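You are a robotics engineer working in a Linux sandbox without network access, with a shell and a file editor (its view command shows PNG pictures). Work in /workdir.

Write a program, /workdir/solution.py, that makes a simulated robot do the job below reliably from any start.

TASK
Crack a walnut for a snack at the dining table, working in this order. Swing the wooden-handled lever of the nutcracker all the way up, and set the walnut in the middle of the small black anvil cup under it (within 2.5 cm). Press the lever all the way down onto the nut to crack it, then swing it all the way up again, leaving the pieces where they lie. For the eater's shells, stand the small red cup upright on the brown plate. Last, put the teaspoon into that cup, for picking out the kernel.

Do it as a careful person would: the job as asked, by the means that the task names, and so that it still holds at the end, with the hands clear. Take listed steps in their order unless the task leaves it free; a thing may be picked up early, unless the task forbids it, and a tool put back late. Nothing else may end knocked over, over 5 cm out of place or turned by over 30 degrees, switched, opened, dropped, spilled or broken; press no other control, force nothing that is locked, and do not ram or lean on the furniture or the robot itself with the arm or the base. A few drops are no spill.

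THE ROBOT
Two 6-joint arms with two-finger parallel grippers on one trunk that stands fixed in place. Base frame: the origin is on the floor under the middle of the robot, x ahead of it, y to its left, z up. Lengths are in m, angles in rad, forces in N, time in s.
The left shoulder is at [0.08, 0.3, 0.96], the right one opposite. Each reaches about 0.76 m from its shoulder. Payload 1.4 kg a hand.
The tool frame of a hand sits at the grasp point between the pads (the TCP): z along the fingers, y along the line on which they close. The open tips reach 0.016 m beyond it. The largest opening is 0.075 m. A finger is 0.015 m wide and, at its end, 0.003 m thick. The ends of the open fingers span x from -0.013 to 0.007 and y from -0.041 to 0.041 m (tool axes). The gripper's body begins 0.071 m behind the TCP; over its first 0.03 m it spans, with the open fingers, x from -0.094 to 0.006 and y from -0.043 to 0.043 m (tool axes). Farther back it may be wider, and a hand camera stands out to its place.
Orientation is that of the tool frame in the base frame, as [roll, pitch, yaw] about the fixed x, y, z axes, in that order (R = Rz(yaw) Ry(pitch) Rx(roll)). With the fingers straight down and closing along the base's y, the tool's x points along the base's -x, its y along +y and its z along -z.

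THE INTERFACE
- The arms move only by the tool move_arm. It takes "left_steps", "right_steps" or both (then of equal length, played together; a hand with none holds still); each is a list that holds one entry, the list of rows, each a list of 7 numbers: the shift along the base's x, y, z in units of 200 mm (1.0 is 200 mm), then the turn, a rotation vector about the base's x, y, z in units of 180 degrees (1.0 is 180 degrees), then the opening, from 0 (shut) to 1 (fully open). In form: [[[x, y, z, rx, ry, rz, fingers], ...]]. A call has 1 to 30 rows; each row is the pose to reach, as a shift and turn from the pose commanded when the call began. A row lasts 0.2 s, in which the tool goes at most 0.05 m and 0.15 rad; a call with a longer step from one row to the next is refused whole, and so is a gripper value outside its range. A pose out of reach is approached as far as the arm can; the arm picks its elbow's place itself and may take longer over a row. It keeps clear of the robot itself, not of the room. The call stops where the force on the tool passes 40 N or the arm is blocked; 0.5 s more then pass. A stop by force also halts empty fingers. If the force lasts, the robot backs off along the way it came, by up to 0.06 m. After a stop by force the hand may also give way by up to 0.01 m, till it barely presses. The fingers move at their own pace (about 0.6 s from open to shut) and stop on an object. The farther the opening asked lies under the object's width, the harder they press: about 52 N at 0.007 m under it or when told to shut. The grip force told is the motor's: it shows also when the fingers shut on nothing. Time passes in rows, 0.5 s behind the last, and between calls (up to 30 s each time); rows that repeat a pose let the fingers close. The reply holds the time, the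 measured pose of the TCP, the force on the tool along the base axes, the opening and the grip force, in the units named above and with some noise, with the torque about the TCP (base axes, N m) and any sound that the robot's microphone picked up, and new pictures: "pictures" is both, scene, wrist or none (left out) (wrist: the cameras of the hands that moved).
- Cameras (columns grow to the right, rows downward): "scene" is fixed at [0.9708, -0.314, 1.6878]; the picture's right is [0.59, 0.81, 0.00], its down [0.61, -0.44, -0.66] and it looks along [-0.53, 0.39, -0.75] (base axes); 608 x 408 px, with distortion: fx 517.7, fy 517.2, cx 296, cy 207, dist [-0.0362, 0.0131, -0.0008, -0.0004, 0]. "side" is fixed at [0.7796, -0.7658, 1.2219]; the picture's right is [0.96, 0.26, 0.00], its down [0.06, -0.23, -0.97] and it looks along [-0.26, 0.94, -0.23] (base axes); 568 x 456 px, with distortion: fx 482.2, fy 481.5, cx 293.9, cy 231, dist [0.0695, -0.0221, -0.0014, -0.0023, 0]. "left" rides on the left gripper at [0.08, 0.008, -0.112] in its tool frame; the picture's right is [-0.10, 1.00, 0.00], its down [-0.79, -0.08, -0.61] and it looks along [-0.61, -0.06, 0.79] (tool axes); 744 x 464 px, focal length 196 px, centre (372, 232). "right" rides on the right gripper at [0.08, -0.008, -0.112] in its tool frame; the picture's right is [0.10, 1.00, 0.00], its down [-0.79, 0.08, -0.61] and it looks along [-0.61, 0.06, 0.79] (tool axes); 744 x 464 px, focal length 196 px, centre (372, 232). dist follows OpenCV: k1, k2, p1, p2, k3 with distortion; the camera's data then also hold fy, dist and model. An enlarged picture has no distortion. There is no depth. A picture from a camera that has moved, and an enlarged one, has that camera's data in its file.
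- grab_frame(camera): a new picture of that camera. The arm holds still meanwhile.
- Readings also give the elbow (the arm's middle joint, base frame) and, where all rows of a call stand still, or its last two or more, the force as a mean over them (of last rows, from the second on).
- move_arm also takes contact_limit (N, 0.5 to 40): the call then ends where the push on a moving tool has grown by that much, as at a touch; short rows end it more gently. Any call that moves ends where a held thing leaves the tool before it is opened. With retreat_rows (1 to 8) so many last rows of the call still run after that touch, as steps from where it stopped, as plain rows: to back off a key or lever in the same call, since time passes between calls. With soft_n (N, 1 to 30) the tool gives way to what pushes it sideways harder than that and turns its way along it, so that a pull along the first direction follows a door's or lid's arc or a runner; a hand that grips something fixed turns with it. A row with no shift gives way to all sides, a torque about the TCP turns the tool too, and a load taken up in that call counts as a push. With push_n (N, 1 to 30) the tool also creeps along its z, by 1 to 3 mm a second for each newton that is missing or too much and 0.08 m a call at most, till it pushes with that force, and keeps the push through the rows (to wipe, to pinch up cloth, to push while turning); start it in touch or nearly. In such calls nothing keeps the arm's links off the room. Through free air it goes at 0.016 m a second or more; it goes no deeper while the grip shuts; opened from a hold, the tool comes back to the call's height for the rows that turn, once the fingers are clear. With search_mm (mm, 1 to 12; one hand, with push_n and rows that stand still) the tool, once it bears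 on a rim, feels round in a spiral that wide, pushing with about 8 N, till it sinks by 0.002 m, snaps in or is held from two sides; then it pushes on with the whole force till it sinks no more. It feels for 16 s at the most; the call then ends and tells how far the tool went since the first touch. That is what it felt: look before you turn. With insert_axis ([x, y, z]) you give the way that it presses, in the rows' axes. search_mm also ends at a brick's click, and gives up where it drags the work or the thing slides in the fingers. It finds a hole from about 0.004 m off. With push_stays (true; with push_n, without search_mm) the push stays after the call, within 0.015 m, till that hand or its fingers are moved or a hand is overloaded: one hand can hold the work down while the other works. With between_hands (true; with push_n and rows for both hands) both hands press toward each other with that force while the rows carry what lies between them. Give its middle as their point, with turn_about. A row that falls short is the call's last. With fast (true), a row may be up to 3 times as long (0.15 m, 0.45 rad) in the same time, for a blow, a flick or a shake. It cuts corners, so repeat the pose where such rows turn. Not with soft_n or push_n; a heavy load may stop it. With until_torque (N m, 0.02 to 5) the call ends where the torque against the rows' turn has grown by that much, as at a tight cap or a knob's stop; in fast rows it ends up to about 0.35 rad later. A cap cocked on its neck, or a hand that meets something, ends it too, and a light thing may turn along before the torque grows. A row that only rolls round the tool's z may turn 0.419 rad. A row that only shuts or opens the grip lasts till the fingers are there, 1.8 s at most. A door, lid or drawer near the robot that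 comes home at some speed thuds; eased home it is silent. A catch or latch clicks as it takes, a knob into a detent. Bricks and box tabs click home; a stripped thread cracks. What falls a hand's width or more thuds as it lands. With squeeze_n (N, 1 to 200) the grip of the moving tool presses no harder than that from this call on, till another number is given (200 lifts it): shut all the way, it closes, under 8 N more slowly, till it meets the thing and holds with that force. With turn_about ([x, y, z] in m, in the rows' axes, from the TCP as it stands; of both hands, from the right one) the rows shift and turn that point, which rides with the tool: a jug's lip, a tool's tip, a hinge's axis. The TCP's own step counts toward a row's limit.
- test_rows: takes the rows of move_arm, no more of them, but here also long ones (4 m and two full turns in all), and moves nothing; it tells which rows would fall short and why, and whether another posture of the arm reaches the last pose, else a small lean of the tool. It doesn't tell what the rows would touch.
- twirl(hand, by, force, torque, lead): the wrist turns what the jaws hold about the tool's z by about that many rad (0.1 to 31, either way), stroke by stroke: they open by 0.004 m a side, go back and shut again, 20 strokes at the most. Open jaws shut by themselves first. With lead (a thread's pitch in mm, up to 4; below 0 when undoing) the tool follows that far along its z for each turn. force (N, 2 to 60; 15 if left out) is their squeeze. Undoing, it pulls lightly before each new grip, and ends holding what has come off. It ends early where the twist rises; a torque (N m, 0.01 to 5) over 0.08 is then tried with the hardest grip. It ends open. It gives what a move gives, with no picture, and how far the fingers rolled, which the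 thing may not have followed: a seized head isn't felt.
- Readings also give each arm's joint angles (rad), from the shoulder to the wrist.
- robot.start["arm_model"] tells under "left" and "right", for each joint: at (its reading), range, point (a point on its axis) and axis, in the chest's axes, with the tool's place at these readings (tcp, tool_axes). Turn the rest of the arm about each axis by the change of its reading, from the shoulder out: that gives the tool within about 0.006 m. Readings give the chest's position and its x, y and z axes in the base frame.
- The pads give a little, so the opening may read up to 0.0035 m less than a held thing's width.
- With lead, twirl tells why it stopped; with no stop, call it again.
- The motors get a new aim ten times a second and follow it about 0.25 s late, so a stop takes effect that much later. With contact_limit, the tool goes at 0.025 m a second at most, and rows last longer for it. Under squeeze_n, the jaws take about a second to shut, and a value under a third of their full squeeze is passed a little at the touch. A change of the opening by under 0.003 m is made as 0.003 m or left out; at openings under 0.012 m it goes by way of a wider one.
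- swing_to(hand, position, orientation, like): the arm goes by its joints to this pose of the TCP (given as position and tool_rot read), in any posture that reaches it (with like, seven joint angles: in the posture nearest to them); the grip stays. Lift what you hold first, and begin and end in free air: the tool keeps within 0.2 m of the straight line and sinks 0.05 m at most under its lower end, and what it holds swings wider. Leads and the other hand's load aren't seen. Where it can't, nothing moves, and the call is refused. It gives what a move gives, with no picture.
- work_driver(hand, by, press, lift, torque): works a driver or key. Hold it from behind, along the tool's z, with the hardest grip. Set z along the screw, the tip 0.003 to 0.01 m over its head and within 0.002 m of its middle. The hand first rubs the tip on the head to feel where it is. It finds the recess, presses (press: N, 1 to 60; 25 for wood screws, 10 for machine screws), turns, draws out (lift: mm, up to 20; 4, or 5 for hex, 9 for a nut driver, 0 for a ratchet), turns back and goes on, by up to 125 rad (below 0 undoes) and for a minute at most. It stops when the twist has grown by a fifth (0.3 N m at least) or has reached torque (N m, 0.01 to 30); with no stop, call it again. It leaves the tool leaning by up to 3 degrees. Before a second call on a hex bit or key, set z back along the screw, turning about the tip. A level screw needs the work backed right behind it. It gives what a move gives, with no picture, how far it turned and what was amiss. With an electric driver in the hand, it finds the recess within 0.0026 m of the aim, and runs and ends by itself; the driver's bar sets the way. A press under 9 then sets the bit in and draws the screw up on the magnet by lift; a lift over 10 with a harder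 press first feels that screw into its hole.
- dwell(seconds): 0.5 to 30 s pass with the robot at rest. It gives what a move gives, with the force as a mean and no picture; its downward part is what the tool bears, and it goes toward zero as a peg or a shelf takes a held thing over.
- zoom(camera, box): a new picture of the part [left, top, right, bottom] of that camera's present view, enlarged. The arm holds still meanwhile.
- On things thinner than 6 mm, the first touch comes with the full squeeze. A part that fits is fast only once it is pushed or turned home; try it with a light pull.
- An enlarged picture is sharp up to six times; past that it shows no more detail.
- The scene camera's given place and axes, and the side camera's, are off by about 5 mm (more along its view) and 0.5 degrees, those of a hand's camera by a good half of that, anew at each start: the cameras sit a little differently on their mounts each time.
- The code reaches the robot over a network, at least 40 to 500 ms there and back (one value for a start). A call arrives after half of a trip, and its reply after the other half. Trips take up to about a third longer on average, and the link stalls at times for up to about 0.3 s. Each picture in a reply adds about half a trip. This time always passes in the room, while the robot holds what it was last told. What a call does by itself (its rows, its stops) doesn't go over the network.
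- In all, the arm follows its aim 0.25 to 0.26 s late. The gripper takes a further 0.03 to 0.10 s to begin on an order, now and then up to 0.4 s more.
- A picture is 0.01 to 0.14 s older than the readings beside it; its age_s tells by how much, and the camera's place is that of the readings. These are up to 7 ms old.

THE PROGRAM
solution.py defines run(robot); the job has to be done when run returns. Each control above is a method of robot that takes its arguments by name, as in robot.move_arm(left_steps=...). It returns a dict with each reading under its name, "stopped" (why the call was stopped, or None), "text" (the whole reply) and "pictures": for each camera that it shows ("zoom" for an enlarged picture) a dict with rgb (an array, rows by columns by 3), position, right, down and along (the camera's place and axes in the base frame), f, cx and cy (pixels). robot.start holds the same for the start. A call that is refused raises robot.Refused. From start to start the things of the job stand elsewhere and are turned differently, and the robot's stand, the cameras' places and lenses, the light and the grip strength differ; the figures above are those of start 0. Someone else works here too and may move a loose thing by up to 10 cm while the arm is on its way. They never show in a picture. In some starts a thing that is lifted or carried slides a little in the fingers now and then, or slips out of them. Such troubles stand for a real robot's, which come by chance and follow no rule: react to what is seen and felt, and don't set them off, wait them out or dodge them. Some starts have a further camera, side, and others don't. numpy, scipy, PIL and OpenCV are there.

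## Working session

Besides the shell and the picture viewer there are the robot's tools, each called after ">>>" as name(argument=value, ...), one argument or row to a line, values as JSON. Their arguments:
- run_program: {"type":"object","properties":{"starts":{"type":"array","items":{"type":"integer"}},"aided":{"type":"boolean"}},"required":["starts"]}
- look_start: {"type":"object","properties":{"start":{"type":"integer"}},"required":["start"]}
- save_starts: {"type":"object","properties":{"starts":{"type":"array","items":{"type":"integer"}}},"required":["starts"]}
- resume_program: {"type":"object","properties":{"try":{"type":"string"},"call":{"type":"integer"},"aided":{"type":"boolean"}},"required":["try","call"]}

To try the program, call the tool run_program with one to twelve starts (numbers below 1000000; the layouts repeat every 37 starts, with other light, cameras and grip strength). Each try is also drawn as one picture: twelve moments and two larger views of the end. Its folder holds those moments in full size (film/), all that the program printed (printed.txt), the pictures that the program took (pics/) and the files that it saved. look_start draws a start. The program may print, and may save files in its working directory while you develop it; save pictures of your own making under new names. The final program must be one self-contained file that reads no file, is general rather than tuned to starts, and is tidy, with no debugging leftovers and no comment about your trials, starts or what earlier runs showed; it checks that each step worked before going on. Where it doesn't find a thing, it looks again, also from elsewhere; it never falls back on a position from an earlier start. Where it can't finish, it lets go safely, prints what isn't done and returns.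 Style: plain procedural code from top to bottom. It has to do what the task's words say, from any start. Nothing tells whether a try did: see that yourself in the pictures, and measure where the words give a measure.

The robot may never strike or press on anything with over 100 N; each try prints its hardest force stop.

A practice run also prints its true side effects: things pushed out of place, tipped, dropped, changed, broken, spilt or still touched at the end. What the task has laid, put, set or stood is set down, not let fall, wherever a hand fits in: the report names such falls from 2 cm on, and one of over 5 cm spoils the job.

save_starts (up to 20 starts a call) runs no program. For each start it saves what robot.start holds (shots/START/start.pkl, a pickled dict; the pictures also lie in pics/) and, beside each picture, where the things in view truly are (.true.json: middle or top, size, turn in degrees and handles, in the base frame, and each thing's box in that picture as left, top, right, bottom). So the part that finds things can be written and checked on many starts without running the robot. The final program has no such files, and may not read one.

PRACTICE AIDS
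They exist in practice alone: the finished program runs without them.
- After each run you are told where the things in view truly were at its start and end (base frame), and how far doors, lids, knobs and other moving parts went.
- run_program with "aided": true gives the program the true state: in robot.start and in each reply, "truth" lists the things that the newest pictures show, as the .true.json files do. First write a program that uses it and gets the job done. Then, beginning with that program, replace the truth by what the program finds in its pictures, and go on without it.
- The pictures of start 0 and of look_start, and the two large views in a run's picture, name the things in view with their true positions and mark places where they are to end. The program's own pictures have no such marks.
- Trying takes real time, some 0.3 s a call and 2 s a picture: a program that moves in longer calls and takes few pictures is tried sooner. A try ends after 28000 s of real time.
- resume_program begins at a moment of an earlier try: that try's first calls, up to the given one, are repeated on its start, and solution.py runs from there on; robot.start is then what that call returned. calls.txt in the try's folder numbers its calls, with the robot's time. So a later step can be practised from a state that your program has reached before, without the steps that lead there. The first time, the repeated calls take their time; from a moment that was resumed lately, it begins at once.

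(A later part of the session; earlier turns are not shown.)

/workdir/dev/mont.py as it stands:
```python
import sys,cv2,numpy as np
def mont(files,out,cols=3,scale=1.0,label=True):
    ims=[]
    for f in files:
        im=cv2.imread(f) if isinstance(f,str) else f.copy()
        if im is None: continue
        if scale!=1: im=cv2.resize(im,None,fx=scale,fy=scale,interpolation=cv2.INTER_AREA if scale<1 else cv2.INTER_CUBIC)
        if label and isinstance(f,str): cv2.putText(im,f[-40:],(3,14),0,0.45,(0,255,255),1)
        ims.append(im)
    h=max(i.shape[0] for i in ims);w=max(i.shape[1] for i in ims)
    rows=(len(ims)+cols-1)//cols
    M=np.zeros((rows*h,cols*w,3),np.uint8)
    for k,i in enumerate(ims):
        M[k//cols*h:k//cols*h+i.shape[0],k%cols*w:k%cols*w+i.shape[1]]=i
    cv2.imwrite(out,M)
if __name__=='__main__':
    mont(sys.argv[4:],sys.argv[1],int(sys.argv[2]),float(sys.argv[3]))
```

>>> run_program(
  starts=[0],
  aided=true,
)

```text
start 0: the program ran to its end; ended at 25 s after 25 calls; force stops 0; side effects: none; picture: runs/003_start0/film.png
truly, at the start (base frame, m): nutcracker lever middle [0.6, -0.09, 0.803], turned to 10.0 degrees (shut -75.0, open 10.0); walnut middle [0.464, -0.155, 0.775], turned 51.0 degrees; nutcracker anvil top [0.6, 0.032, 0.79], turned 90.0 degrees; custard cup middle [0.47, 0.329, 0.783], turned 138.0 degrees; nut dish middle [0.686, 0.263, 0.772], turned -2.0 degrees; teaspoon middle [0.486, 0.122, 0.762], turned -100.0 degrees; beeswax candle middle [0.7, 0.42, 0.797], turned 90.0 degrees; lever nutcracker middle [0.6, -0.015, 0.799], turned 0.0 degrees; beeswax candle middle [0.77, 0.48, 0.797], turned 90.0 degrees
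truly, at the end (base frame, m): nutcracker lever middle [0.6, -0.09, 0.803], turned to 10.0 degrees (shut -75.0, open 10.0); walnut middle [0.464, -0.155, 0.775], turned 51.0 degrees; nutcracker anvil top [0.6, 0.032, 0.79], turned 90.0 degrees; custard cup middle [0.47, 0.329, 0.783], turned 138.0 degrees; nut dish middle [0.686, 0.263, 0.772], turned -2.0 degrees; teaspoon middle [0.486, 0.122, 0.762], turned -100.0 degrees; beeswax candle middle [0.7, 0.42, 0.797], turned 90.0 degrees; lever nutcracker middle [0.6, -0.015, 0.799], turned 0.0 degrees; beeswax candle middle [0.77, 0.48, 0.797], turned 90.0 degrees; potted rosemary middle [0.941, 0.403, 0.902], turned 90.0 degrees
truly, parts that move: nutcracker lever turns from -75 (shut) to 10 (open) degrees: 10 at the start, 10 to 10 on the way, 10 at the end
6
(410, 608, 3) 25.423689692891458
(410, 608, 3) 30.283078553749228
(410, 608, 3) 41.46626817469925
(410, 608, 3) 58.377775549650295
(453, 568, 3) 96.55824863922179
(453, 568, 3) 31.795262877721065
(453, 568, 3) 27.925310277134678
(453, 568, 3) 42.73966554532574
(453, 568, 3) 52.90156547639303
6.51 times; it has an f, cx and cy of its own
{'position': array([ 0.7796, -0.7658,  1.2219]), 'right': array([0.9643, 0.2647, 0.    ]), 'down': array([ 0.0618, -0.2251, -0.9724]), 'along': array([-0.2574,  0.9377, -0.2334]), 'f': 3141.3, 'cx': 139.9, 'cy': -482.1, 'age_s': 0.029} dict_keys(['stopped', 'text', '6.51 times; it has an f, cx and cy of its own', 'truth', 'pictures'])
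right [ 0.45 -0.12  0.9 ] [0.0003 0.003  0.0044] [ 0.45127899 -0.485735   -0.38501759] None [1.9, 1.0, 1.0] 5.4
time_s: 5.4
left_position: [0.3968, 0.3005, 0.8854]
left_tool_rot: [-3.135, 0.0, 3.14]
left_wrist_force: [-0.5, 0.5, -0.3]
left_moment: [-0.01, -0.01, 0.03]
left_gripper_width: 0.075
left_finger_force: 0.0
left_joint angles: [-0.005, 0.466, 0.0, 1.627, 1.051, 1.564, -0.005]
left_elbow: [0.199, 0.301, 1.1961]
right_position: [0.4503, -0.117, 0.9044]
right_tool_rot: [3.138, 0.011, -2.712]
right_wrist_force: [1.9, 1.0, 1.0]
right_moment: [0.0, 0.04, -0.05]
right_gripper_width: 0.075
right_finger_force: 0.1
right_joint angles: [0.436, 0.864, 0.0, 0.892, 1.375, 1.567, 0.007]
right_elbow: [0.2599, -0.2072, 1.1311]
right joints allow a turn about the tool's z of: [2.094, -2.094]
chest position: [-0.0, 0.0, 0.96]
chest axes: [[1.0, 0.0, 0.0], [0.0, 1.0, 0.0], [0.0, 0.0, 1.0]]
right [ 0.52 -0.05  0.88] [ 0.0005 -0.0031  0.0023] [-0.15293264  0.37549065  0.53848119] None [6.3, 1.9, 1.6] 7.0
right [0.52 0.03 0.84] [-1.0e-04  2.2e-03  1.5e-03] [ 0.40264165 -0.12343837 -0.0376189 ] None [2.4, 1.1, 1.4] 9.0
right [0.52 0.03 0.84] [ 0.0002  0.0012 -0.002 ] [ 0.01911132 -0.0077365  -0.07786421] None [-2.6, -2.4, 1.2] 10.8
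right [ 0.46  -0.155  0.84 ] [-0.0042 -0.0048 -0.0098] [-1.34391512  0.24217305  0.0372614 ] None [1.5, 2.0, -1.8] 13.2
right [ 0.4 -0.3  0.9] [0.0045 0.0026 0.0002] [-9.12522308e-02 -1.63919004e-04  2.05843844e-01] None [4.5, 0.1, 0.5] 15.2
left [0.48 0.12 0.86] [ 0.0001 -0.0005  0.0043] [-0.43755086 -0.26848577  0.31246746] None [-12.2, 5.7, -0.8] 17.4
left [0.48 0.12 0.84] [-0.0017  0.0005 -0.0095] [-0.07870882  1.15588343 -0.84334974] None [-0.3, -0.5, -1.2] 21.1
left [0.6  0.26 0.9 ] [-0.0003 -0.0009  0.0026] [-0.78510741  1.11798166  0.2823712 ] None [-6.9, 0.2, -2.9] 24.8
```

```bash
cd /workdir; ls runs/003_start0 runs/003_start0/*/ ; head -c 400 runs/003_start0/printed.txt; cat runs/003_start0/calls.txt | cut -c1-150 | head -30
```

```text
runs/003_start0:
calls.txt
film
film.png
log.pkl
pics
printed.txt
solution.py

runs/003_start0/film/:
00_0s.png
01_0s.png
02_5s.png
03_5s.png
04_11s.png
05_11s.png
06_17s.png
07_17s.png
08_25s.png
09_25s.png
10_25s.png
11_25s.png

runs/003_start0/pics/:
000_left.json
000_left.png
000_right.json
000_right.png
000_scene.json
000_scene.png
000_side.json
000_side.png
001_zoom.json
001_zoom.png
002_zoom.json
002_zoom.png
003_zoom.json
003_zoom.png
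004_zoom.json
004_zoom.png
005_zoom.json
005_zoom.png
006_zoom.json
006_zoom.png
007_zoom.json
007_zoom.png
008_zoom.json
008_zoom.png
009_zoom.json
009_zoom.png
010_zoom.json
010_zoom.png
011_zoom.json
011_zoom.png
012_zoom.json
012_zoom.png
013_right.json
013_right.png
015_right.json
015_right.png
016_zoom.json
016_zoom.png
017_right.json
017_right.png
018_zoom.json
018_zoom.png
019_right.json
019_right.png
021_zoom.json
021_zoom.png
022_right.json
022_right.png
023_right.json
023_right.png
024_left.json
024_left.png
026_left.json
026_left.png
027_zoom.json
027_zoom.png
028_left.json
028_left.png
028_scene.json
028_scene.png
/workdir/runs/003_start0 ['.link', 'solution.py', 'printed.txt', 'pics']
[{'name': 'nutcracker lever', 'centre': [0.6, -0.09, 0.803], 'handles': [[0.6, -0.156, 0.792]], 'moves': 'turns', 'axis': [1.0, 0.0, 0.0], 'pivot': [0.6, 0.08, 0.834], 'now': 10.0, 'shut_open': [-75.0, 10.0]}, {'name': 'walnut', 'centre': [0.464, -0.155, 0.775], 'size': [0.038, 0.032, 0.031], 'yaw': 51.0, 'tilt': 14, 'foot_to1 0.1 s zoom
2 0.4 s zoom
3 0.6 s zoom
4 0.9 s zoom
5 1.2 s zoom
6 1.4 s zoom
7 1.7 s zoom
8 2.0 s zoom
9 2.3 s zoom
10 2.5 s zoom
11 2.8 s zoom
12 3.0 s zoom
13 5.4 s move_arm
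14 7.0 s move_arm
15 7.2 s zoom
16 9.0 s move_arm
17 9.3 s zoom
18 10.8 s move_arm
19 11.0 s zoom
20 13.2 s move_arm
21 15.2 s move_arm
22 17.4 s move_arm
23 21.1 s move_arm
24 21.4 s zoom
25 24.8 s move_arm
```

```bash
cd /workdir; P=runs/003_start0/pics; python3 dev/mont.py dev/m.jpg 3 1 $P/00[1-6]_zoom.png $P/009_zoom.png $P/010_zoom.png $P/012_zoom.png;  python3 dev/mont.py dev/m2.jpg 3 .85 $P/013_right.png $P/015_right.png $P/017_right.png $P/018_zoom.png $P/021_zoom.png $P/022_right.png $P/024_left.png $P/027_zoom.png $P/028_left.png
```

```text
(no output)
```

View /workdir/dev/m.jpg

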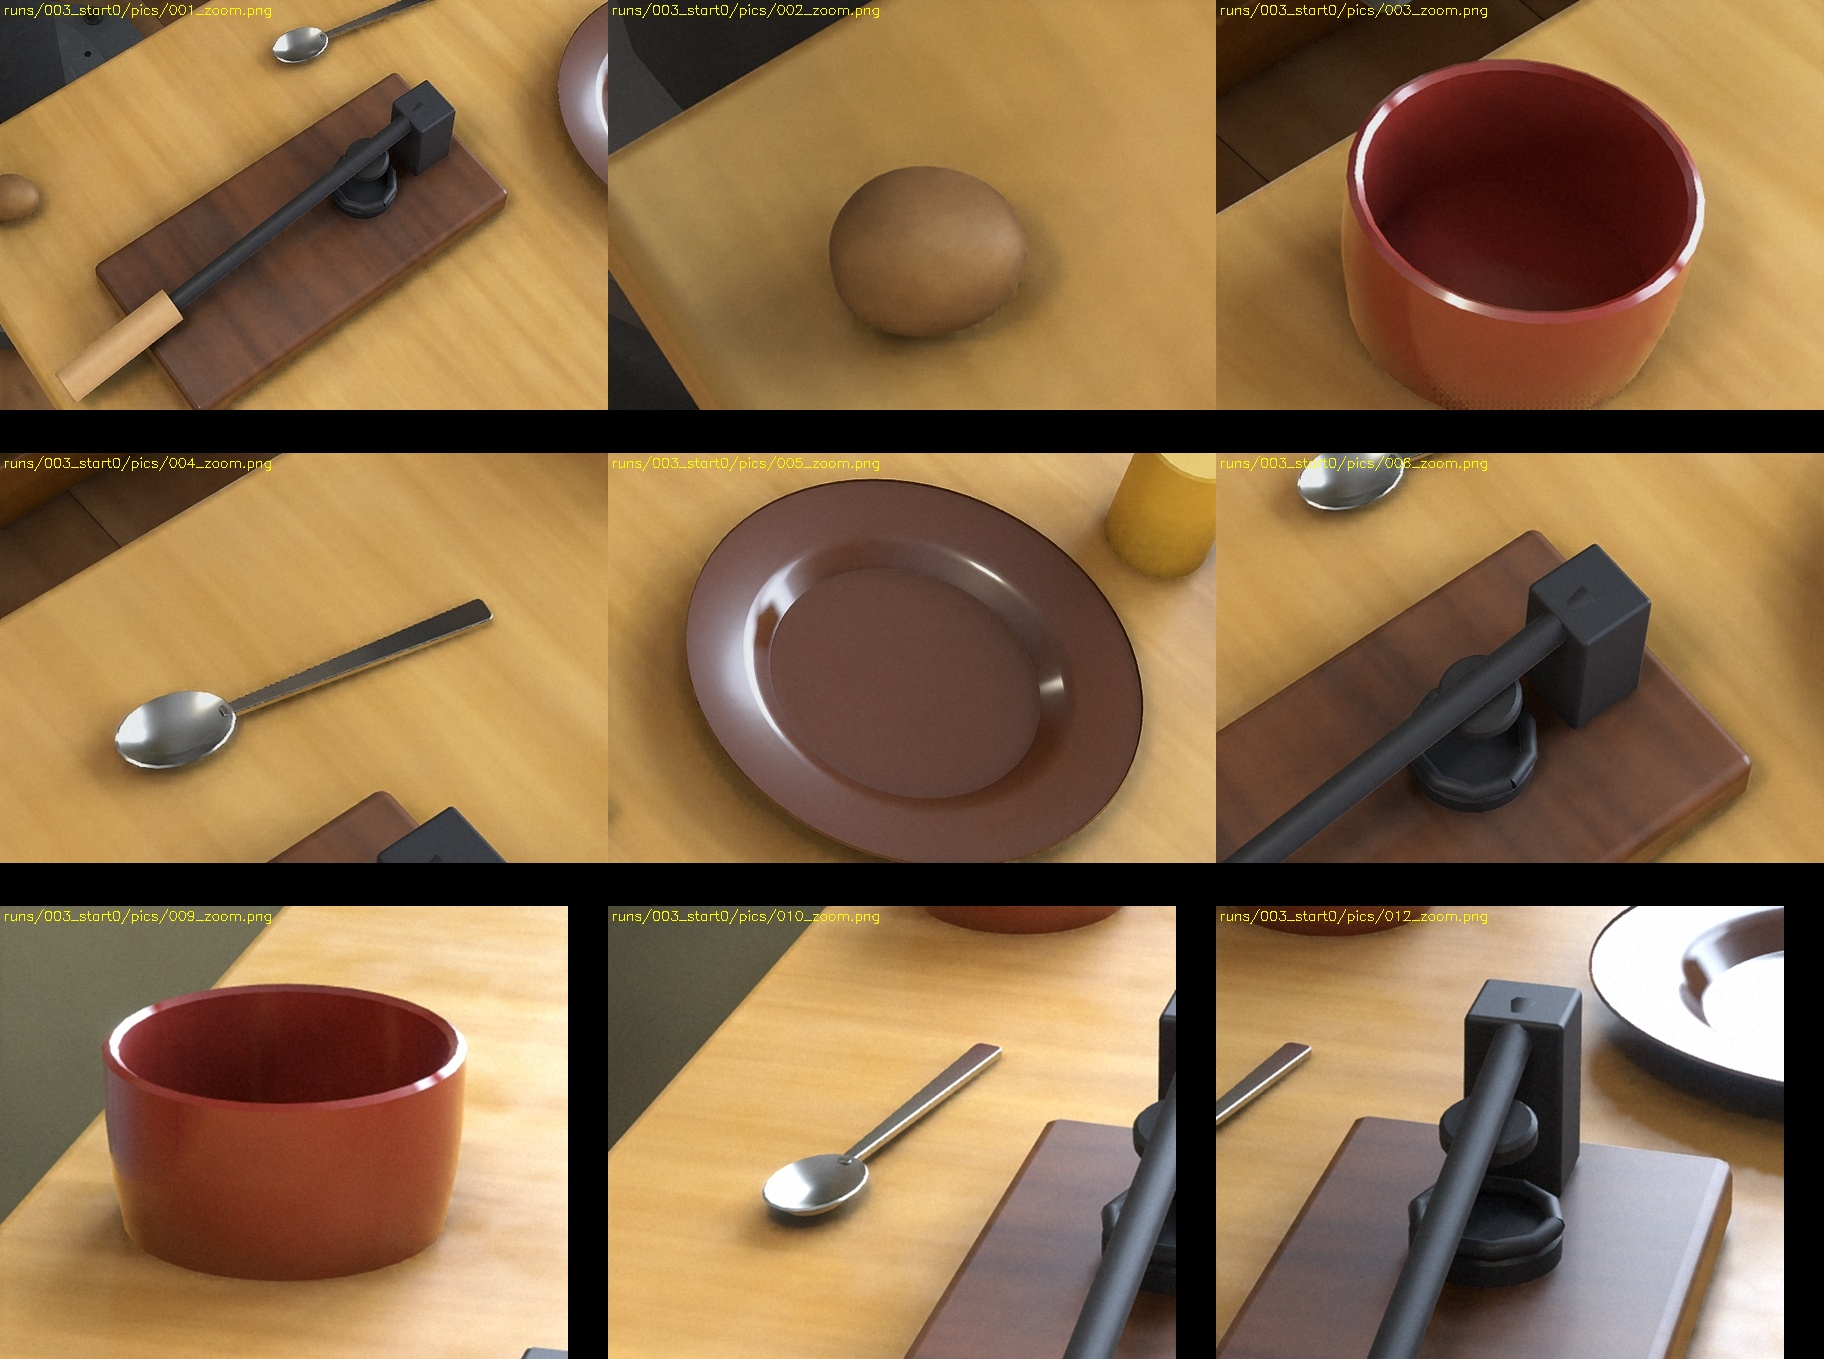

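View /workdir/dev/m2.jpg

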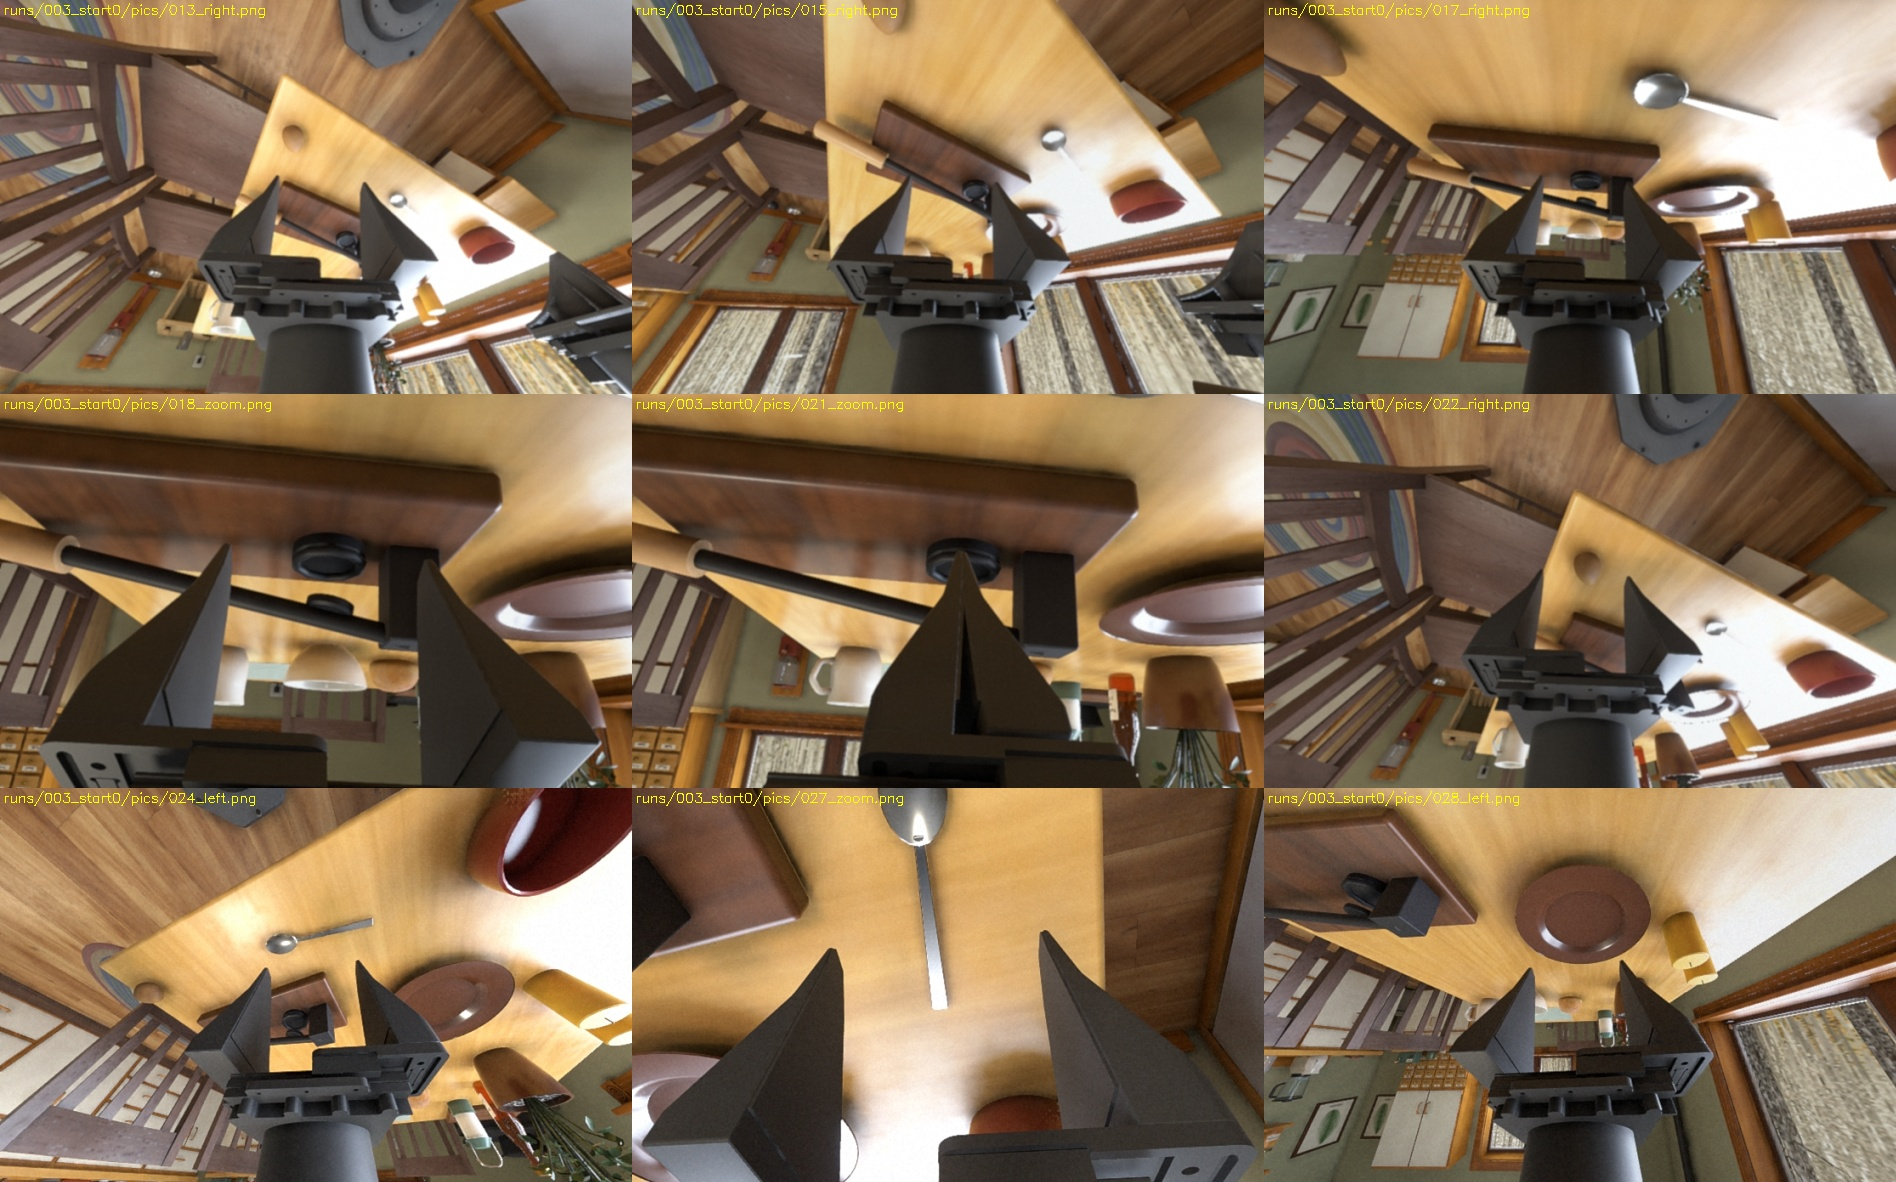

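```bash
cd /workdir; cat > dev/logrobot.py <<'E'
import pickle, cv2, numpy as np, copy
def pack(r):
    r=dict(r)
    if r.get('pictures'):
        r['pictures']={k:{**v,'rgb':cv2.imencode('.png',v['rgb'])[1]} for k,v in r['pictures'].items()}
    return r
def unpack(r):
    if isinstance(r,dict) and r.get('pictures'):
        r['pictures']={k:{**v,'rgb':cv2.imdecode(v['rgb'],1)} for k,v in r['pictures'].items()}
    return r
class Logged:
    def __init__(s,robot):
        s.r=robot; s.Refused=robot.Refused; s.start=robot.start; s.f=open('log.pkl','wb'); s.n=0
        s.truth={}; s.note(s.start)
        pickle.dump(('start',{},pack(s.start)),s.f)
    def note(s,r):
        for t in r.get('truth',[]) or []: s.truth[t['name']]=t
    def __getattr__(s,name):
        fn=getattr(s.r,name)
        def call(**kw):
            s.n+=1
            try: r=fn(**kw)
            except s.Refused as e:
                pickle.dump((name,kw,str(e)),s.f); raise
            s.note(r)
            pickle.dump((name,kw,pack(r)),s.f); s.f.flush()
            return r
        return call
def load(path):
    out=[]
    with open(path if path.endswith('.pkl') else path+'/log.pkl','rb') as f:
        while True:
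            try: n,k,r=pickle.load(f)
            except EOFError: return out
            out.append((n,k,unpack(r)))
E
cat > solution.py <<'E'
import numpy as np, cv2, pickle, os, time, sys
sys.path.insert(0,'/workdir/dev')
from logrobot import Logged
from scipy.spatial.transform import Rotation as Rot
def project(c,P):
    P=np.atleast_2d(P)-c['position']
    X=np.stack([P@c['right'],P@c['down'],P@c['along']],1)
    x,y=X[:,0]/X[:,2],X[:,1]/X[:,2]
    if 'dist' in c:
        k1,k2,p1,p2,k3=c['dist'];r=x*x+y*y;g=1+k1*r+k2*r*r+k3*r**3
        x,y=x*g+2*p1*x*y+p2*(r+2*x*x),y*g+p1*(r+2*y*y)+2*p2*x*y
    return np.stack([c['f']*x+c['cx'],c.get('fy',c['f'])*y+c['cy']],1)
def run(robot):
    robot=Logged(robot)
    S=robot.start; T=robot.truth
    last=S
    def go(hand,p,R,g=1,pics='wrist'):
        nonlocal last
        p=np.array(p)
        p0=np.array(last[hand+'_position']);R0=Rot.from_euler('xyz',last[hand+'_tool_rot'])
        d=p-p0;w=(R*R0.inv()).as_rotvec()
        n=int(max(np.linalg.norm(d)/.03,np.linalg.norm(w)/.13))+1
        rows=[[*(d*k/n/.2),*(w*k/n/np.pi),g] for k in range(1,n+1)]
        last=robot.move_arm(**{hand+'_steps':[rows+[rows[-1]]*2]},**({'pictures':pics} if pics else {}))
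        print(hand,p,(np.array(last[hand+'_position'])-p).round(4),np.degrees((Rot.from_euler('xyz',last[hand+'_tool_rot'])*R.inv()).as_rotvec()).round(1),last['stopped'],last[hand+'_wrist_force'],last['time_s'])
    D=Rot.from_matrix(np.diag([-1,1,-1.]))
    def ori(az,tilt,roll=0): return Rot.from_euler('z',az,degrees=True)*Rot.from_euler('y',-tilt,degrees=True)*Rot.from_euler('z',roll,degrees=True)*D
    go('left',[.2,.4,.97],ori(35,0))
    go('right',[.2,-.4,.97],ori(-35,0),pics='both')
    for cam in ['scene','side']:
        c=S['pictures'][cam]
        for n,r in [('lever nutcracker',.19),('walnut',.09),('custard cup',.09),('teaspoon',.11),('nut dish',.15)]:
            p=np.array(T[n]['centre']);u=project(c,p)[0];h=r*c['f']/((p-c['position'])@c['along'])
            try: robot.zoom(camera=cam,box=[int(u[0]-h),int(u[1]-h*.75),int(u[0]+h),int(u[1]+h*.75)])
            except robot.Refused as e: print('ref',e)
    a=np.array(T['nutcracker anvil']['top'])*[1,1,0]
    go('right',a+[-.2,-.15,.95],ori(25,0))
    go('right',a+[-.15,-.1,.88],ori(25,0))
    go('right',a+[-.15,-.1,.83],ori(25,0),0.5)
    go('right',a+[-.15,-.1,.88],ori(25,0),0)
    go('right',a+[-.15,-.1,.88],ori(25,0,60))
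    go('right',a+[-.15,-.1,.88],ori(25,0,-60))
    go('right',a+[-.08,-.1,.92],ori(25,20))
    go('right',a+[-.03,-.02,.90],ori(28,35))
    go('right',a+[0,-.18,.88],ori(10,30,0))
    go('right',a+[0,-.18,.88],ori(0,30,90))
    go('right',a+[0,-.18,.98],ori(0,50,90))
    go('right',[.3,-.3,.97],ori(0,0),pics=None)
    go('left',a+[-.2,.15,.95],ori(-25,0))
    go('left',a+[-.15,.1,.88],ori(-25,0))
    go('left',a+[-.15,.1,.84],ori(-25,0),0.5)
    go('left',a+[-.15,.1,.88],ori(-25,0),0)
    go('left',a+[-.15,.1,.88],ori(-25,0,60))
    go('left',a+[-.15,.1,.88],ori(-25,0,-60))
    go('left',a+[-.08,.1,.92],ori(-25,20))
    go('left',a+[-.03,.02,.92],ori(-28,35))
    go('left',a+[.05,.2,.92],ori(-10,40))
    go('left',a+[-.12,.25,.88],ori(-10,10))
E
```

```text
(no output)
```

>>> run_program(
  starts=[1,2,8,12],
  aided=true,
)

```text
start 1: the program ran to its end; ended at 69 s after 34 calls; force stops 0; side effects: none; picture: runs/004_start1/film.png
truly, at the start (base frame, m): nutcracker lever middle [0.6, -0.14, 0.803], turned to 10.0 degrees (shut -75.0, open 10.0); walnut middle [0.504, -0.076, 0.775], turned 144.0 degrees; nutcracker anvil top [0.6, -0.018, 0.79], turned 90.0 degrees; custard cup middle [0.496, 0.214, 0.783], turned 119.0 degrees; nut dish middle [0.707, 0.219, 0.772], turned -83.0 degrees; teaspoon middle [0.454, 0.028, 0.762], turned -127.0 degrees; beeswax candle middle [0.7, 0.37, 0.797], turned 90.0 degrees; lever nutcracker middle [0.6, -0.065, 0.799], turned 0.0 degrees; beeswax candle middle [0.77, 0.43, 0.797], turned 90.0 degrees
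truly, at the end (base frame, m): nutcracker lever middle [0.6, -0.14, 0.803], turned to 10.0 degrees (shut -75.0, open 10.0); walnut middle [0.504, -0.076, 0.775], turned 144.0 degrees; nutcracker anvil top [0.6, -0.018, 0.79], turned 90.0 degrees; custard cup middle [0.496, 0.214, 0.783], turned 119.0 degrees; nut dish middle [0.707, 0.219, 0.772], turned -83.0 degrees; teaspoon middle [0.454, 0.028, 0.762], turned -127.0 degrees; beeswax candle middle [0.7, 0.37, 0.797], turned 90.0 degrees; lever nutcracker middle [0.6, -0.065, 0.799], turned 0.0 degrees; beeswax candle middle [0.77, 0.43, 0.797], turned 90.0 degrees
truly, parts that move: nutcracker lever turns from -75 (shut) to 10 (open) degrees: 10 at the start, 10 to 10 on the way, 10 at the end
left [0.2  0.4  0.97] [0.0018 0.0013 0.0001] [0.3 0.1 0.3] None [1.5, 0.3, -0.4] 2.7
right [ 0.2  -0.4   0.97] [ 0.0021 -0.0011  0.0016] [-0.1 -0.  -0.2] None [3.0, -1.2, 0.8] 5.5
right [ 0.4   -0.168  0.95 ] [-0.002  -0.0009  0.0008] [ 0.4 -0.1 -0.2] None [-4.3, -3.3, -1.9] 12.3
right [ 0.45  -0.118  0.88 ] [0.0017 0.0013 0.0005] [ 0.  -0.1  0.3] None [-7.4, -3.4, -0.2] 14.4
right [ 0.45  -0.118  0.83 ] [0.0014 0.0013 0.0032] [ 0.1 -0.4  0.3] None [-1.2, -1.1, 0.8] 16.0
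right [ 0.45  -0.118  0.88 ] [-0.005  -0.0022 -0.0153] [-0.9  1.9 -0.1] None [-0.7, -0.2, -2.3] 17.7
right [ 0.45  -0.118  0.88 ] [ 0.001  -0.0012  0.0048] [ 0.6  0.6 -0.5] None [6.5, 2.4, -0.1] 20.7
right [ 0.45  -0.118  0.88 ] [-0.0014  0.0048 -0.0006] [-1.   0.8  0.8] None [5.2, 2.4, -0.4] 25.3
right [ 0.52  -0.118  0.92 ] [-0.0015 -0.0024 -0.0048] [ 0.2  1.3 -0.5] None [-0.5, 1.3, -1.8] 28.4
right [ 0.57  -0.038  0.9  ] [0.0023 0.0002 0.0184] [ 1.3 -2.2  0.2] None [-1.0, -1.0, 0.2] 30.4
right [ 0.6   -0.198  0.88 ] [ 0.0005  0.0019 -0.0051] [0.1 0.5 0.6] None [-7.4, -0.2, -0.9] 32.8
right [ 0.6   -0.198  0.88 ] [-0.0003 -0.0035 -0.0106] [ 0.2  0.4 -0.7] None [5.2, 1.9, -0.4] 36.3
right [ 0.6   -0.198  0.98 ] [0.0035 0.0016 0.0011] [-0.3  0.2 -0. ] None [4.8, 1.5, 0.3] 38.3
right [ 0.3  -0.3   0.97] [0.0009 0.0015 0.0053] [-1.2 -0.2  0.8] None [2.4, -0.2, 0.7] 42.4
left [0.4   0.132 0.95 ] [-0.0042 -0.0013  0.0017] [-0.6  0.3  0.1] None [-5.1, 2.5, -2.1] 45.9
left [0.45  0.082 0.88 ] [0.0023 0.0025 0.0021] [-0.4 -0.1 -0.3] None [-6.5, 5.2, -0.8] 47.9
left [0.45  0.082 0.84 ] [ 0.0013 -0.0029  0.0038] [-0.  -0.6 -0.4] None [-1.3, 0.6, 0.7] 49.6
left [0.45  0.082 0.88 ] [-0.0026 -0.0005 -0.0075] [0.7 0.7 0.2] None [-9.8, 6.0, -1.4] 51.2
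left [0.45  0.082 0.88 ] [-0.0001  0.001  -0.0056] [ 0.3  0.5 -0.2] None [-0.4, -0.2, -0.7] 54.2
left [0.45  0.082 0.88 ] [ 0.0014  0.0032 -0.0003] [0.1 1.3 0.7] None [6.8, -3.3, -0.2] 58.9
left [0.52  0.082 0.92 ] [-0.004  -0.0049 -0.0044] [ 0.9  0.9 -0.7] None [3.2, -1.3, -0.6] 61.9
left [0.57  0.002 0.92 ] [0.0045 0.0033 0.0151] [-1.  -1.6  0.6] None [-0.8, -0.4, 0.7] 63.9
left [0.65  0.182 0.92 ] [-0.0023 -0.0024 -0.0001] [0.2 0.  0.1] None [-5.8, 2.4, -0.3] 66.6
left [0.48  0.232 0.88 ] [ 0.0007 -0.001  -0.0088] [ 0.5  0.4 -0.2] None [3.0, -0.3, -1.0] 69.2

start 2: the program ran to its end; ended at 61 s after 34 calls; force stops 0; side effects: none; picture: runs/004_start2/film.png
truly, at the start (base frame, m): nutcracker lever middle [0.6, -0.14, 0.803], turned to 10.0 degrees (shut -75.0, open 10.0); walnut middle [0.485, -0.032, 0.775], turned -14.0 degrees; nutcracker anvil top [0.6, -0.018, 0.79], turned 90.0 degrees; custard cup middle [0.475, 0.304, 0.783], turned -123.0 degrees; nut dish middle [0.65, 0.19, 0.772], turned 90.0 degrees; teaspoon middle [0.455, 0.111, 0.762], turned 149.0 degrees; beeswax candle middle [0.7, 0.37, 0.797], turned 90.0 degrees; lever nutcracker middle [0.6, -0.065, 0.799], turned 0.0 degrees; beeswax candle middle [0.77, 0.43, 0.797], turned 90.0 degrees
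truly, at the end (base frame, m): nutcracker lever middle [0.6, -0.14, 0.803], turned to 10.0 degrees (shut -75.0, open 10.0); walnut middle [0.485, -0.032, 0.775], turned -14.0 degrees; nutcracker anvil top [0.6, -0.018, 0.79], turned 90.0 degrees; custard cup middle [0.475, 0.304, 0.783], turned -123.0 degrees; nut dish middle [0.65, 0.19, 0.772], turned 90.0 degrees; teaspoon middle [0.455, 0.111, 0.762], turned 149.0 degrees; beeswax candle middle [0.7, 0.37, 0.797], turned 90.0 degrees; lever nutcracker middle [0.6, -0.065, 0.799], turned 0.0 degrees; beeswax candle middle [0.77, 0.43, 0.797], turned 90.0 degrees
truly, parts that move: nutcracker lever turns from -75 (shut) to 10 (open) degrees: 10 at the start, 10 to 10 on the way, 10 at the end
left [0.2  0.4  0.97] [ 0.0027 -0.0002 -0.0014] [0.4 0.1 0.1] None [1.4, 0.3, -0.3] 2.6
right [ 0.2  -0.4   0.97] [ 0.0019 -0.0011  0.0005] [0.  0.1 0. ] None [0.9, 0.5, 0.0] 5.2
ref 485 is not a number from 0 to 456
right [ 0.4   -0.168  0.95 ] [-0.0032 -0.0001  0.0004] [ 0.4 -0.4 -0.3] None [-4.1, -1.2, -1.4] 9.2
right [ 0.45  -0.118  0.88 ] [-0.0014 -0.0007  0.0025] [-0.1  0.5  0.2] None [-5.6, -3.5, -1.1] 11.1
right [ 0.45  -0.118  0.83 ] [ 0.0039  0.002  -0.0001] [ 0.3 -0.4  0.2] None [-1.0, -0.9, 0.8] 12.4
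right [ 0.45  -0.118  0.88 ] [-0.0037 -0.0013 -0.0098] [-0.7  1.1  0.2] None [-0.1, -0.2, -1.6] 13.8
right [ 0.45  -0.118  0.88 ] [ 0.003  -0.0007  0.0023] [ 0.3  0.2 -0.9] None [5.5, 3.6, 0.6] 16.6
right [ 0.45  -0.118  0.88 ] [-0.0026  0.003  -0.0008] [-0.8  0.6  0.9] None [5.5, 2.4, -0.2] 20.9
right [ 0.52  -0.118  0.92 ] [-0.001  -0.0023 -0.0024] [ 0.2  1.  -0.4] None [0.7, 1.4, -0.8] 23.6
right [ 0.57  -0.038  0.9  ] [0.0007 0.0001 0.01  ] [ 0.6 -0.6  0.8] None [-5.4, -3.8, -1.0] 25.4
right [ 0.6   -0.198  0.88 ] [ 0.0021  0.0011 -0.0001] [-0.2 -1.1 -0.1] None [-5.2, -1.6, -0.9] 27.6
right [ 0.6   -0.198  0.88 ] [-0.0014 -0.0014 -0.0092] [-0.2  1.  -0.6] None [1.2, 0.4, -0.8] 30.8
right [ 0.6   -0.198  0.98 ] [ 0.0036  0.0006 -0.0004] [-0.  -0.2 -0.1] None [3.6, 1.8, -0.2] 32.6
right [ 0.3  -0.3   0.97] [-0.0008  0.0001  0.0063] [-1.4 -0.3  0.6] None [3.0, 1.2, 0.8] 36.4
left [0.4   0.132 0.95 ] [-0.0027  0.0009  0.0033] [-0.5 -0.1  0.5] None [-4.4, 2.6, -2.4] 39.8
left [0.45  0.082 0.88 ] [-0.0015 -0.0006  0.0008] [-0.   0.1 -0.4] None [-7.8, 3.7, -0.9] 41.6
left [0.45  0.082 0.84 ] [ 0.0033 -0.0018  0.0051] [-0.5 -0.6 -0.4] None [-0.7, 1.7, 1.1] 43.0
left [0.45  0.082 0.88 ] [-0.0024  0.0022 -0.0124] [ 0.6  1.1 -0.1] None [-0.6, 0.1, -0.9] 44.4
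left [0.45  0.082 0.88 ] [-0.0009 -0.0011 -0.0019] [ 0.5  0.5 -0.3] None [5.0, -2.3, 0.8] 47.2
left [0.45  0.082 0.88 ] [0.0005 0.0019 0.0006] [0.  1.1 1. ] None [5.3, -2.9, -0.3] 51.6
left [0.52  0.082 0.92 ] [-0.0025 -0.0022 -0.0036] [ 0.8  0.8 -0.7] None [2.9, -1.9, -0.9] 54.4
left [0.57  0.002 0.92 ] [0.0009 0.003  0.0123] [-0.5 -1.3  0.3] None [-6.7, 4.1, -1.2] 56.2
left [0.65  0.182 0.92 ] [ 0.0017 -0.0047  0.0043] [-0.1 -0.5  0.5] None [-5.4, 1.4, -0.4] 58.6
left [0.48  0.232 0.88 ] [-0.0017  0.0028 -0.0127] [0.1 1.2 0.1] None [-0.9, -1.4, -1.8] 61.0

start 8: the program ran to its end; ended at 77 s after 34 calls; force stops 0; side effects: none; picture: runs/004_start8/film.png
truly, at the start (base frame, m): nutcracker lever middle [0.6, -0.09, 0.803], turned to 10.0 degrees (shut -75.0, open 10.0); walnut middle [0.497, -0.076, 0.775], turned 169.0 degrees; nutcracker anvil top [0.6, 0.032, 0.79], turned 90.0 degrees; custard cup middle [0.486, 0.221, 0.783], turned -7.0 degrees; nut dish middle [0.664, 0.256, 0.772], turned 4.0 degrees; teaspoon middle [0.49, 0.057, 0.762], turned 81.0 degrees; beeswax candle middle [0.7, 0.42, 0.797], turned 90.0 degrees; lever nutcracker middle [0.6, -0.015, 0.799], turned 0.0 degrees; beeswax candle middle [0.77, 0.48, 0.797], turned 90.0 degrees
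truly, at the end (base frame, m): nutcracker lever middle [0.6, -0.09, 0.803], turned to 10.0 degrees (shut -75.0, open 10.0); walnut middle [0.497, -0.076, 0.775], turned 169.0 degrees; nutcracker anvil top [0.6, 0.032, 0.79], turned 90.0 degrees; custard cup middle [0.486, 0.221, 0.783], turned -7.0 degrees; nut dish middle [0.664, 0.256, 0.772], turned 4.0 degrees; teaspoon middle [0.49, 0.057, 0.762], turned 81.0 degrees; beeswax candle middle [0.7, 0.42, 0.797], turned 90.0 degrees; lever nutcracker middle [0.6, -0.015, 0.799], turned 0.0 degrees; beeswax candle middle [0.77, 0.48, 0.797], turned 90.0 degrees
truly, parts that move: nutcracker lever turns from -75 (shut) to 10 (open) degrees: 10 at the start, 10 to 10 on the way, 10 at the end
left [0.2  0.4  0.97] [ 0.0019  0.0012 -0.0007] [0.7 0.1 0.3] None [2.0, 0.8, 1.3] 2.8
right [ 0.2  -0.4   0.97] [ 0.0024 -0.0001  0.0001] [-0.2 -0.3 -0.2] None [1.5, -0.3, 1.1] 5.8
right [ 0.4   -0.118  0.95 ] [-0.0035 -0.0019  0.0015] [ 0.1  0.  -0.4] None [-5.8, -3.2, -1.9] 15.2
right [ 0.45  -0.068  0.88 ] [0.0016 0.0015 0.0023] [ 0.1 -0.3  0.5] None [-8.0, -5.1, -0.6] 17.5
right [ 0.45  -0.068  0.83 ] [-0.0023 -0.0014 -0.0076] [-0.5  0.9  0.3] None [4.9, 3.8, 0.4] 19.3
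right [ 0.45  -0.068  0.88 ] [-0.0005 -0.0008 -0.0057] [-0.3  0.5 -0.1] None [-1.5, -0.3, -1.9] 21.2
right [ 0.45  -0.068  0.88 ] [0.0023 0.0016 0.0036] [ 0.2  0.6 -0.7] None [6.5, 5.5, 1.8] 24.4
right [ 0.45  -0.068  0.88 ] [-0.0012  0.002  -0.0001] [-1.   0.5  1.2] None [6.3, 3.6, -0.3] 29.3
right [ 0.52  -0.068  0.92 ] [ 0.0002 -0.0012 -0.0011] [ 0.3  0.8 -0.6] None [8.8, 4.4, 1.2] 32.6
right [0.57  0.012 0.9  ] [-0.0015 -0.0023  0.0105] [ 0.6 -0.6  0.2] None [-6.3, -5.3, -2.6] 34.9
right [ 0.6   -0.148  0.88 ] [ 0.0028  0.002  -0.0097] [0.2 0.1 0.5] None [5.5, 1.5, 0.2] 37.5
right [ 0.6   -0.148  0.88 ] [-0.0015 -0.0005 -0.0022] [ 0.6  0.5 -0.4] None [3.5, 0.4, -1.2] 41.2
right [ 0.6   -0.148  0.98 ] [0.0022 0.0022 0.0001] [ 0.1  0.  -0. ] None [4.1, 1.0, -0.5] 43.5
right [ 0.3  -0.3   0.97] [ 0.0023 -0.0012  0.0073] [-1.3 -0.1  0.9] None [3.3, -0.5, 1.4] 47.7
left [0.4   0.182 0.95 ] [-0.0034  0.0017  0.0016] [-0.6  0.2  0.3] None [-4.8, 1.3, -1.7] 51.0
left [0.45  0.132 0.88 ] [-0.0018  0.0008  0.0024] [-0.1  0.8 -0.8] None [-5.8, 2.9, -1.4] 53.3
left [0.45  0.132 0.84 ] [ 0.0045 -0.0043  0.0027] [-0.5 -1.1 -0.1] None [1.3, 0.7, 1.0] 55.2
left [0.45  0.132 0.88 ] [-0.0038  0.0004 -0.0137] [0.8 1.6 0.2] None [-1.6, 1.5, -0.9] 57.0
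left [0.45  0.132 0.88 ] [ 0.0018 -0.0015  0.0036] [ 1.   0.1 -0.8] None [4.5, -1.4, -0.1] 60.3
left [0.45  0.132 0.88 ] [ 0.0004  0.0042 -0.0009] [0.2 1.  1.3] None [1.6, 0.6, -0.8] 65.2
left [0.52  0.132 0.92 ] [-0.0019 -0.0041 -0.0037] [ 0.6  0.2 -0.8] None [1.5, -1.1, -1.4] 68.4
left [0.57  0.052 0.92 ] [-0.0013  0.0049  0.0125] [-0.4 -0.9  0.2] None [-5.6, 2.9, -1.3] 70.7
left [0.65  0.232 0.92 ] [ 0.0033 -0.0024  0.0001] [ 0.1 -0.5  0.6] None [-6.4, 1.5, -1.6] 73.5
left [0.48  0.282 0.88 ] [ 0.0013 -0.0026 -0.0069] [-0.5  0.3 -0.3] None [4.9, -0.1, 0.0] 76.4

start 12: the program ran to its end; ended at 76 s after 34 calls; force stops 0; side effects: none; picture: runs/004_start12/film.png
truly, at the start (base frame, m): nutcracker lever middle [0.6, -0.14, 0.803], turned to 10.0 degrees (shut -75.0, open 10.0); walnut middle [0.488, -0.112, 0.775], turned 39.0 degrees; nutcracker anvil top [0.6, -0.018, 0.79], turned 90.0 degrees; custard cup middle [0.473, 0.238, 0.783], turned -167.0 degrees; nut dish middle [0.681, 0.202, 0.772], turned 13.0 degrees; teaspoon middle [0.466, 0.052, 0.762], turned 136.0 degrees; beeswax candle middle [0.7, 0.37, 0.797], turned 90.0 degrees; lever nutcracker middle [0.6, -0.065, 0.799], turned 0.0 degrees; beeswax candle middle [0.77, 0.43, 0.797], turned 90.0 degrees
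truly, at the end (base frame, m): nutcracker lever middle [0.6, -0.14, 0.803], turned to 10.0 degrees (shut -75.0, open 10.0); walnut middle [0.488, -0.112, 0.775], turned 39.0 degrees; nutcracker anvil top [0.6, -0.018, 0.79], turned 90.0 degrees; custard cup middle [0.473, 0.238, 0.783], turned -167.0 degrees; nut dish middle [0.681, 0.202, 0.772], turned 13.0 degrees; teaspoon middle [0.466, 0.052, 0.762], turned 136.0 degrees; beeswax candle middle [0.7, 0.37, 0.797], turned 90.0 degrees; lever nutcracker middle [0.6, -0.065, 0.799], turned 0.0 degrees; beeswax candle middle [0.77, 0.43, 0.797], turned 90.0 degrees
truly, parts that move: nutcracker lever turns from -75 (shut) to 10 (open) degrees: 10 at the start, 10 to 10 on the way, 10 at the end
left [0.2  0.4  0.97] [0.002  0.001  0.0003] [ 0.3 -0.3  0.3] None [1.6, 0.4, 0.4] 2.8
right [ 0.2  -0.4   0.97] [ 0.0019 -0.0014  0.0002] [-0.2  0.2 -0.1] None [1.5, -1.2, 1.6] 5.8
right [ 0.4   -0.168  0.95 ] [-0.0019 -0.      0.0013] [ 0.6 -0.5 -0.2] None [-4.4, -2.9, -0.6] 14.8
right [ 0.45  -0.118  0.88 ] [ 0.0003 -0.001   0.0014] [0.  0.1 0.5] None [-6.7, -3.2, -0.5] 17.1
right [ 0.45  -0.118  0.83 ] [0.002  0.0005 0.0035] [ 0.1 -0.   0.1] None [1.5, -0.2, 1.7] 18.9
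right [ 0.45  -0.118  0.88 ] [-0.004  -0.0014 -0.0137] [-0.8  1.4 -0.4] None [-6.0, -3.5, -2.1] 20.8
right [ 0.45  -0.118  0.88 ] [0.0017 0.001  0.0022] [ 0.4  0.5 -0.2] None [6.7, 3.1, 0.3] 24.0
right [ 0.45  -0.118  0.88 ] [-0.0018  0.0038 -0.0004] [-1.1  0.6  0.6] None [5.3, 2.9, -0.1] 28.9
right [ 0.52  -0.118  0.92 ] [-0.0021 -0.0025 -0.005 ] [-0.1  1.6 -0.5] None [1.0, 0.3, -1.4] 32.1
right [ 0.57  -0.038  0.9  ] [ 0.0031 -0.0005  0.0145] [ 1.  -1.8  0.4] None [-6.0, -3.9, -1.0] 34.3
right [ 0.6   -0.198  0.88 ] [0.0008 0.0037 0.0021] [ 0.2 -0.7  0.5] None [-5.0, -1.1, -0.6] 36.9
right [ 0.6   -0.198  0.88 ] [-0.0008 -0.0033 -0.0149] [-0.4  1.  -1.1] None [5.7, 2.3, -1.4] 40.5
right [ 0.6   -0.198  0.98 ] [0.0012 0.0005 0.001 ] [-0.3 -0.4  0.1] None [7.3, 2.1, 0.5] 42.8
right [ 0.3  -0.3   0.97] [0.0014 0.0007 0.0066] [-1.3 -0.1  0.6] None [3.4, 1.1, 1.8] 47.0
left [0.4   0.132 0.95 ] [-0.0031 -0.0001  0.0009] [-0.   0.1  0.3] None [-8.5, 4.9, -3.0] 50.6
left [0.45  0.082 0.88 ] [0.0001 0.0021 0.003 ] [-0.   0.2 -0.6] None [-5.8, 4.3, -1.7] 52.8
left [0.45  0.082 0.84 ] [ 0.0023 -0.0029  0.0021] [-0.4 -0.7 -0.3] None [-0.9, -0.5, 2.1] 54.6
left [0.45  0.082 0.88 ] [-0.0021  0.0008 -0.0089] [0.6 1.1 0.1] None [-1.1, 0.5, -0.5] 56.5
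left [0.45  0.082 0.88 ] [-0.0004 -0.0011 -0.0036] [ 0.6  0.7 -0.2] None [1.6, 0.0, -0.4] 59.7
left [0.45  0.082 0.88 ] [ 0.0019  0.0015 -0.0001] [-0.2  1.3  0.7] None [5.8, -3.8, 1.3] 64.6
left [0.52  0.082 0.92 ] [-0.003  -0.0021 -0.0014] [ 0.9  0.7 -0.7] None [1.4, -0.4, -0.7] 67.8
left [0.57  0.002 0.92 ] [0.0021 0.003  0.0118] [-0.8 -1.3  0.4] None [-4.2, 3.9, -0.7] 70.0
left [0.65  0.182 0.92 ] [-0.0011 -0.0017 -0.0006] [ 0.2 -0.   0.5] None [-5.7, 1.4, -0.7] 72.8
left [0.48  0.232 0.88 ] [ 0.0031 -0.0015 -0.008 ] [-0.2  0.   0.1] None [4.4, -1.6, 1.5] 75.7
```

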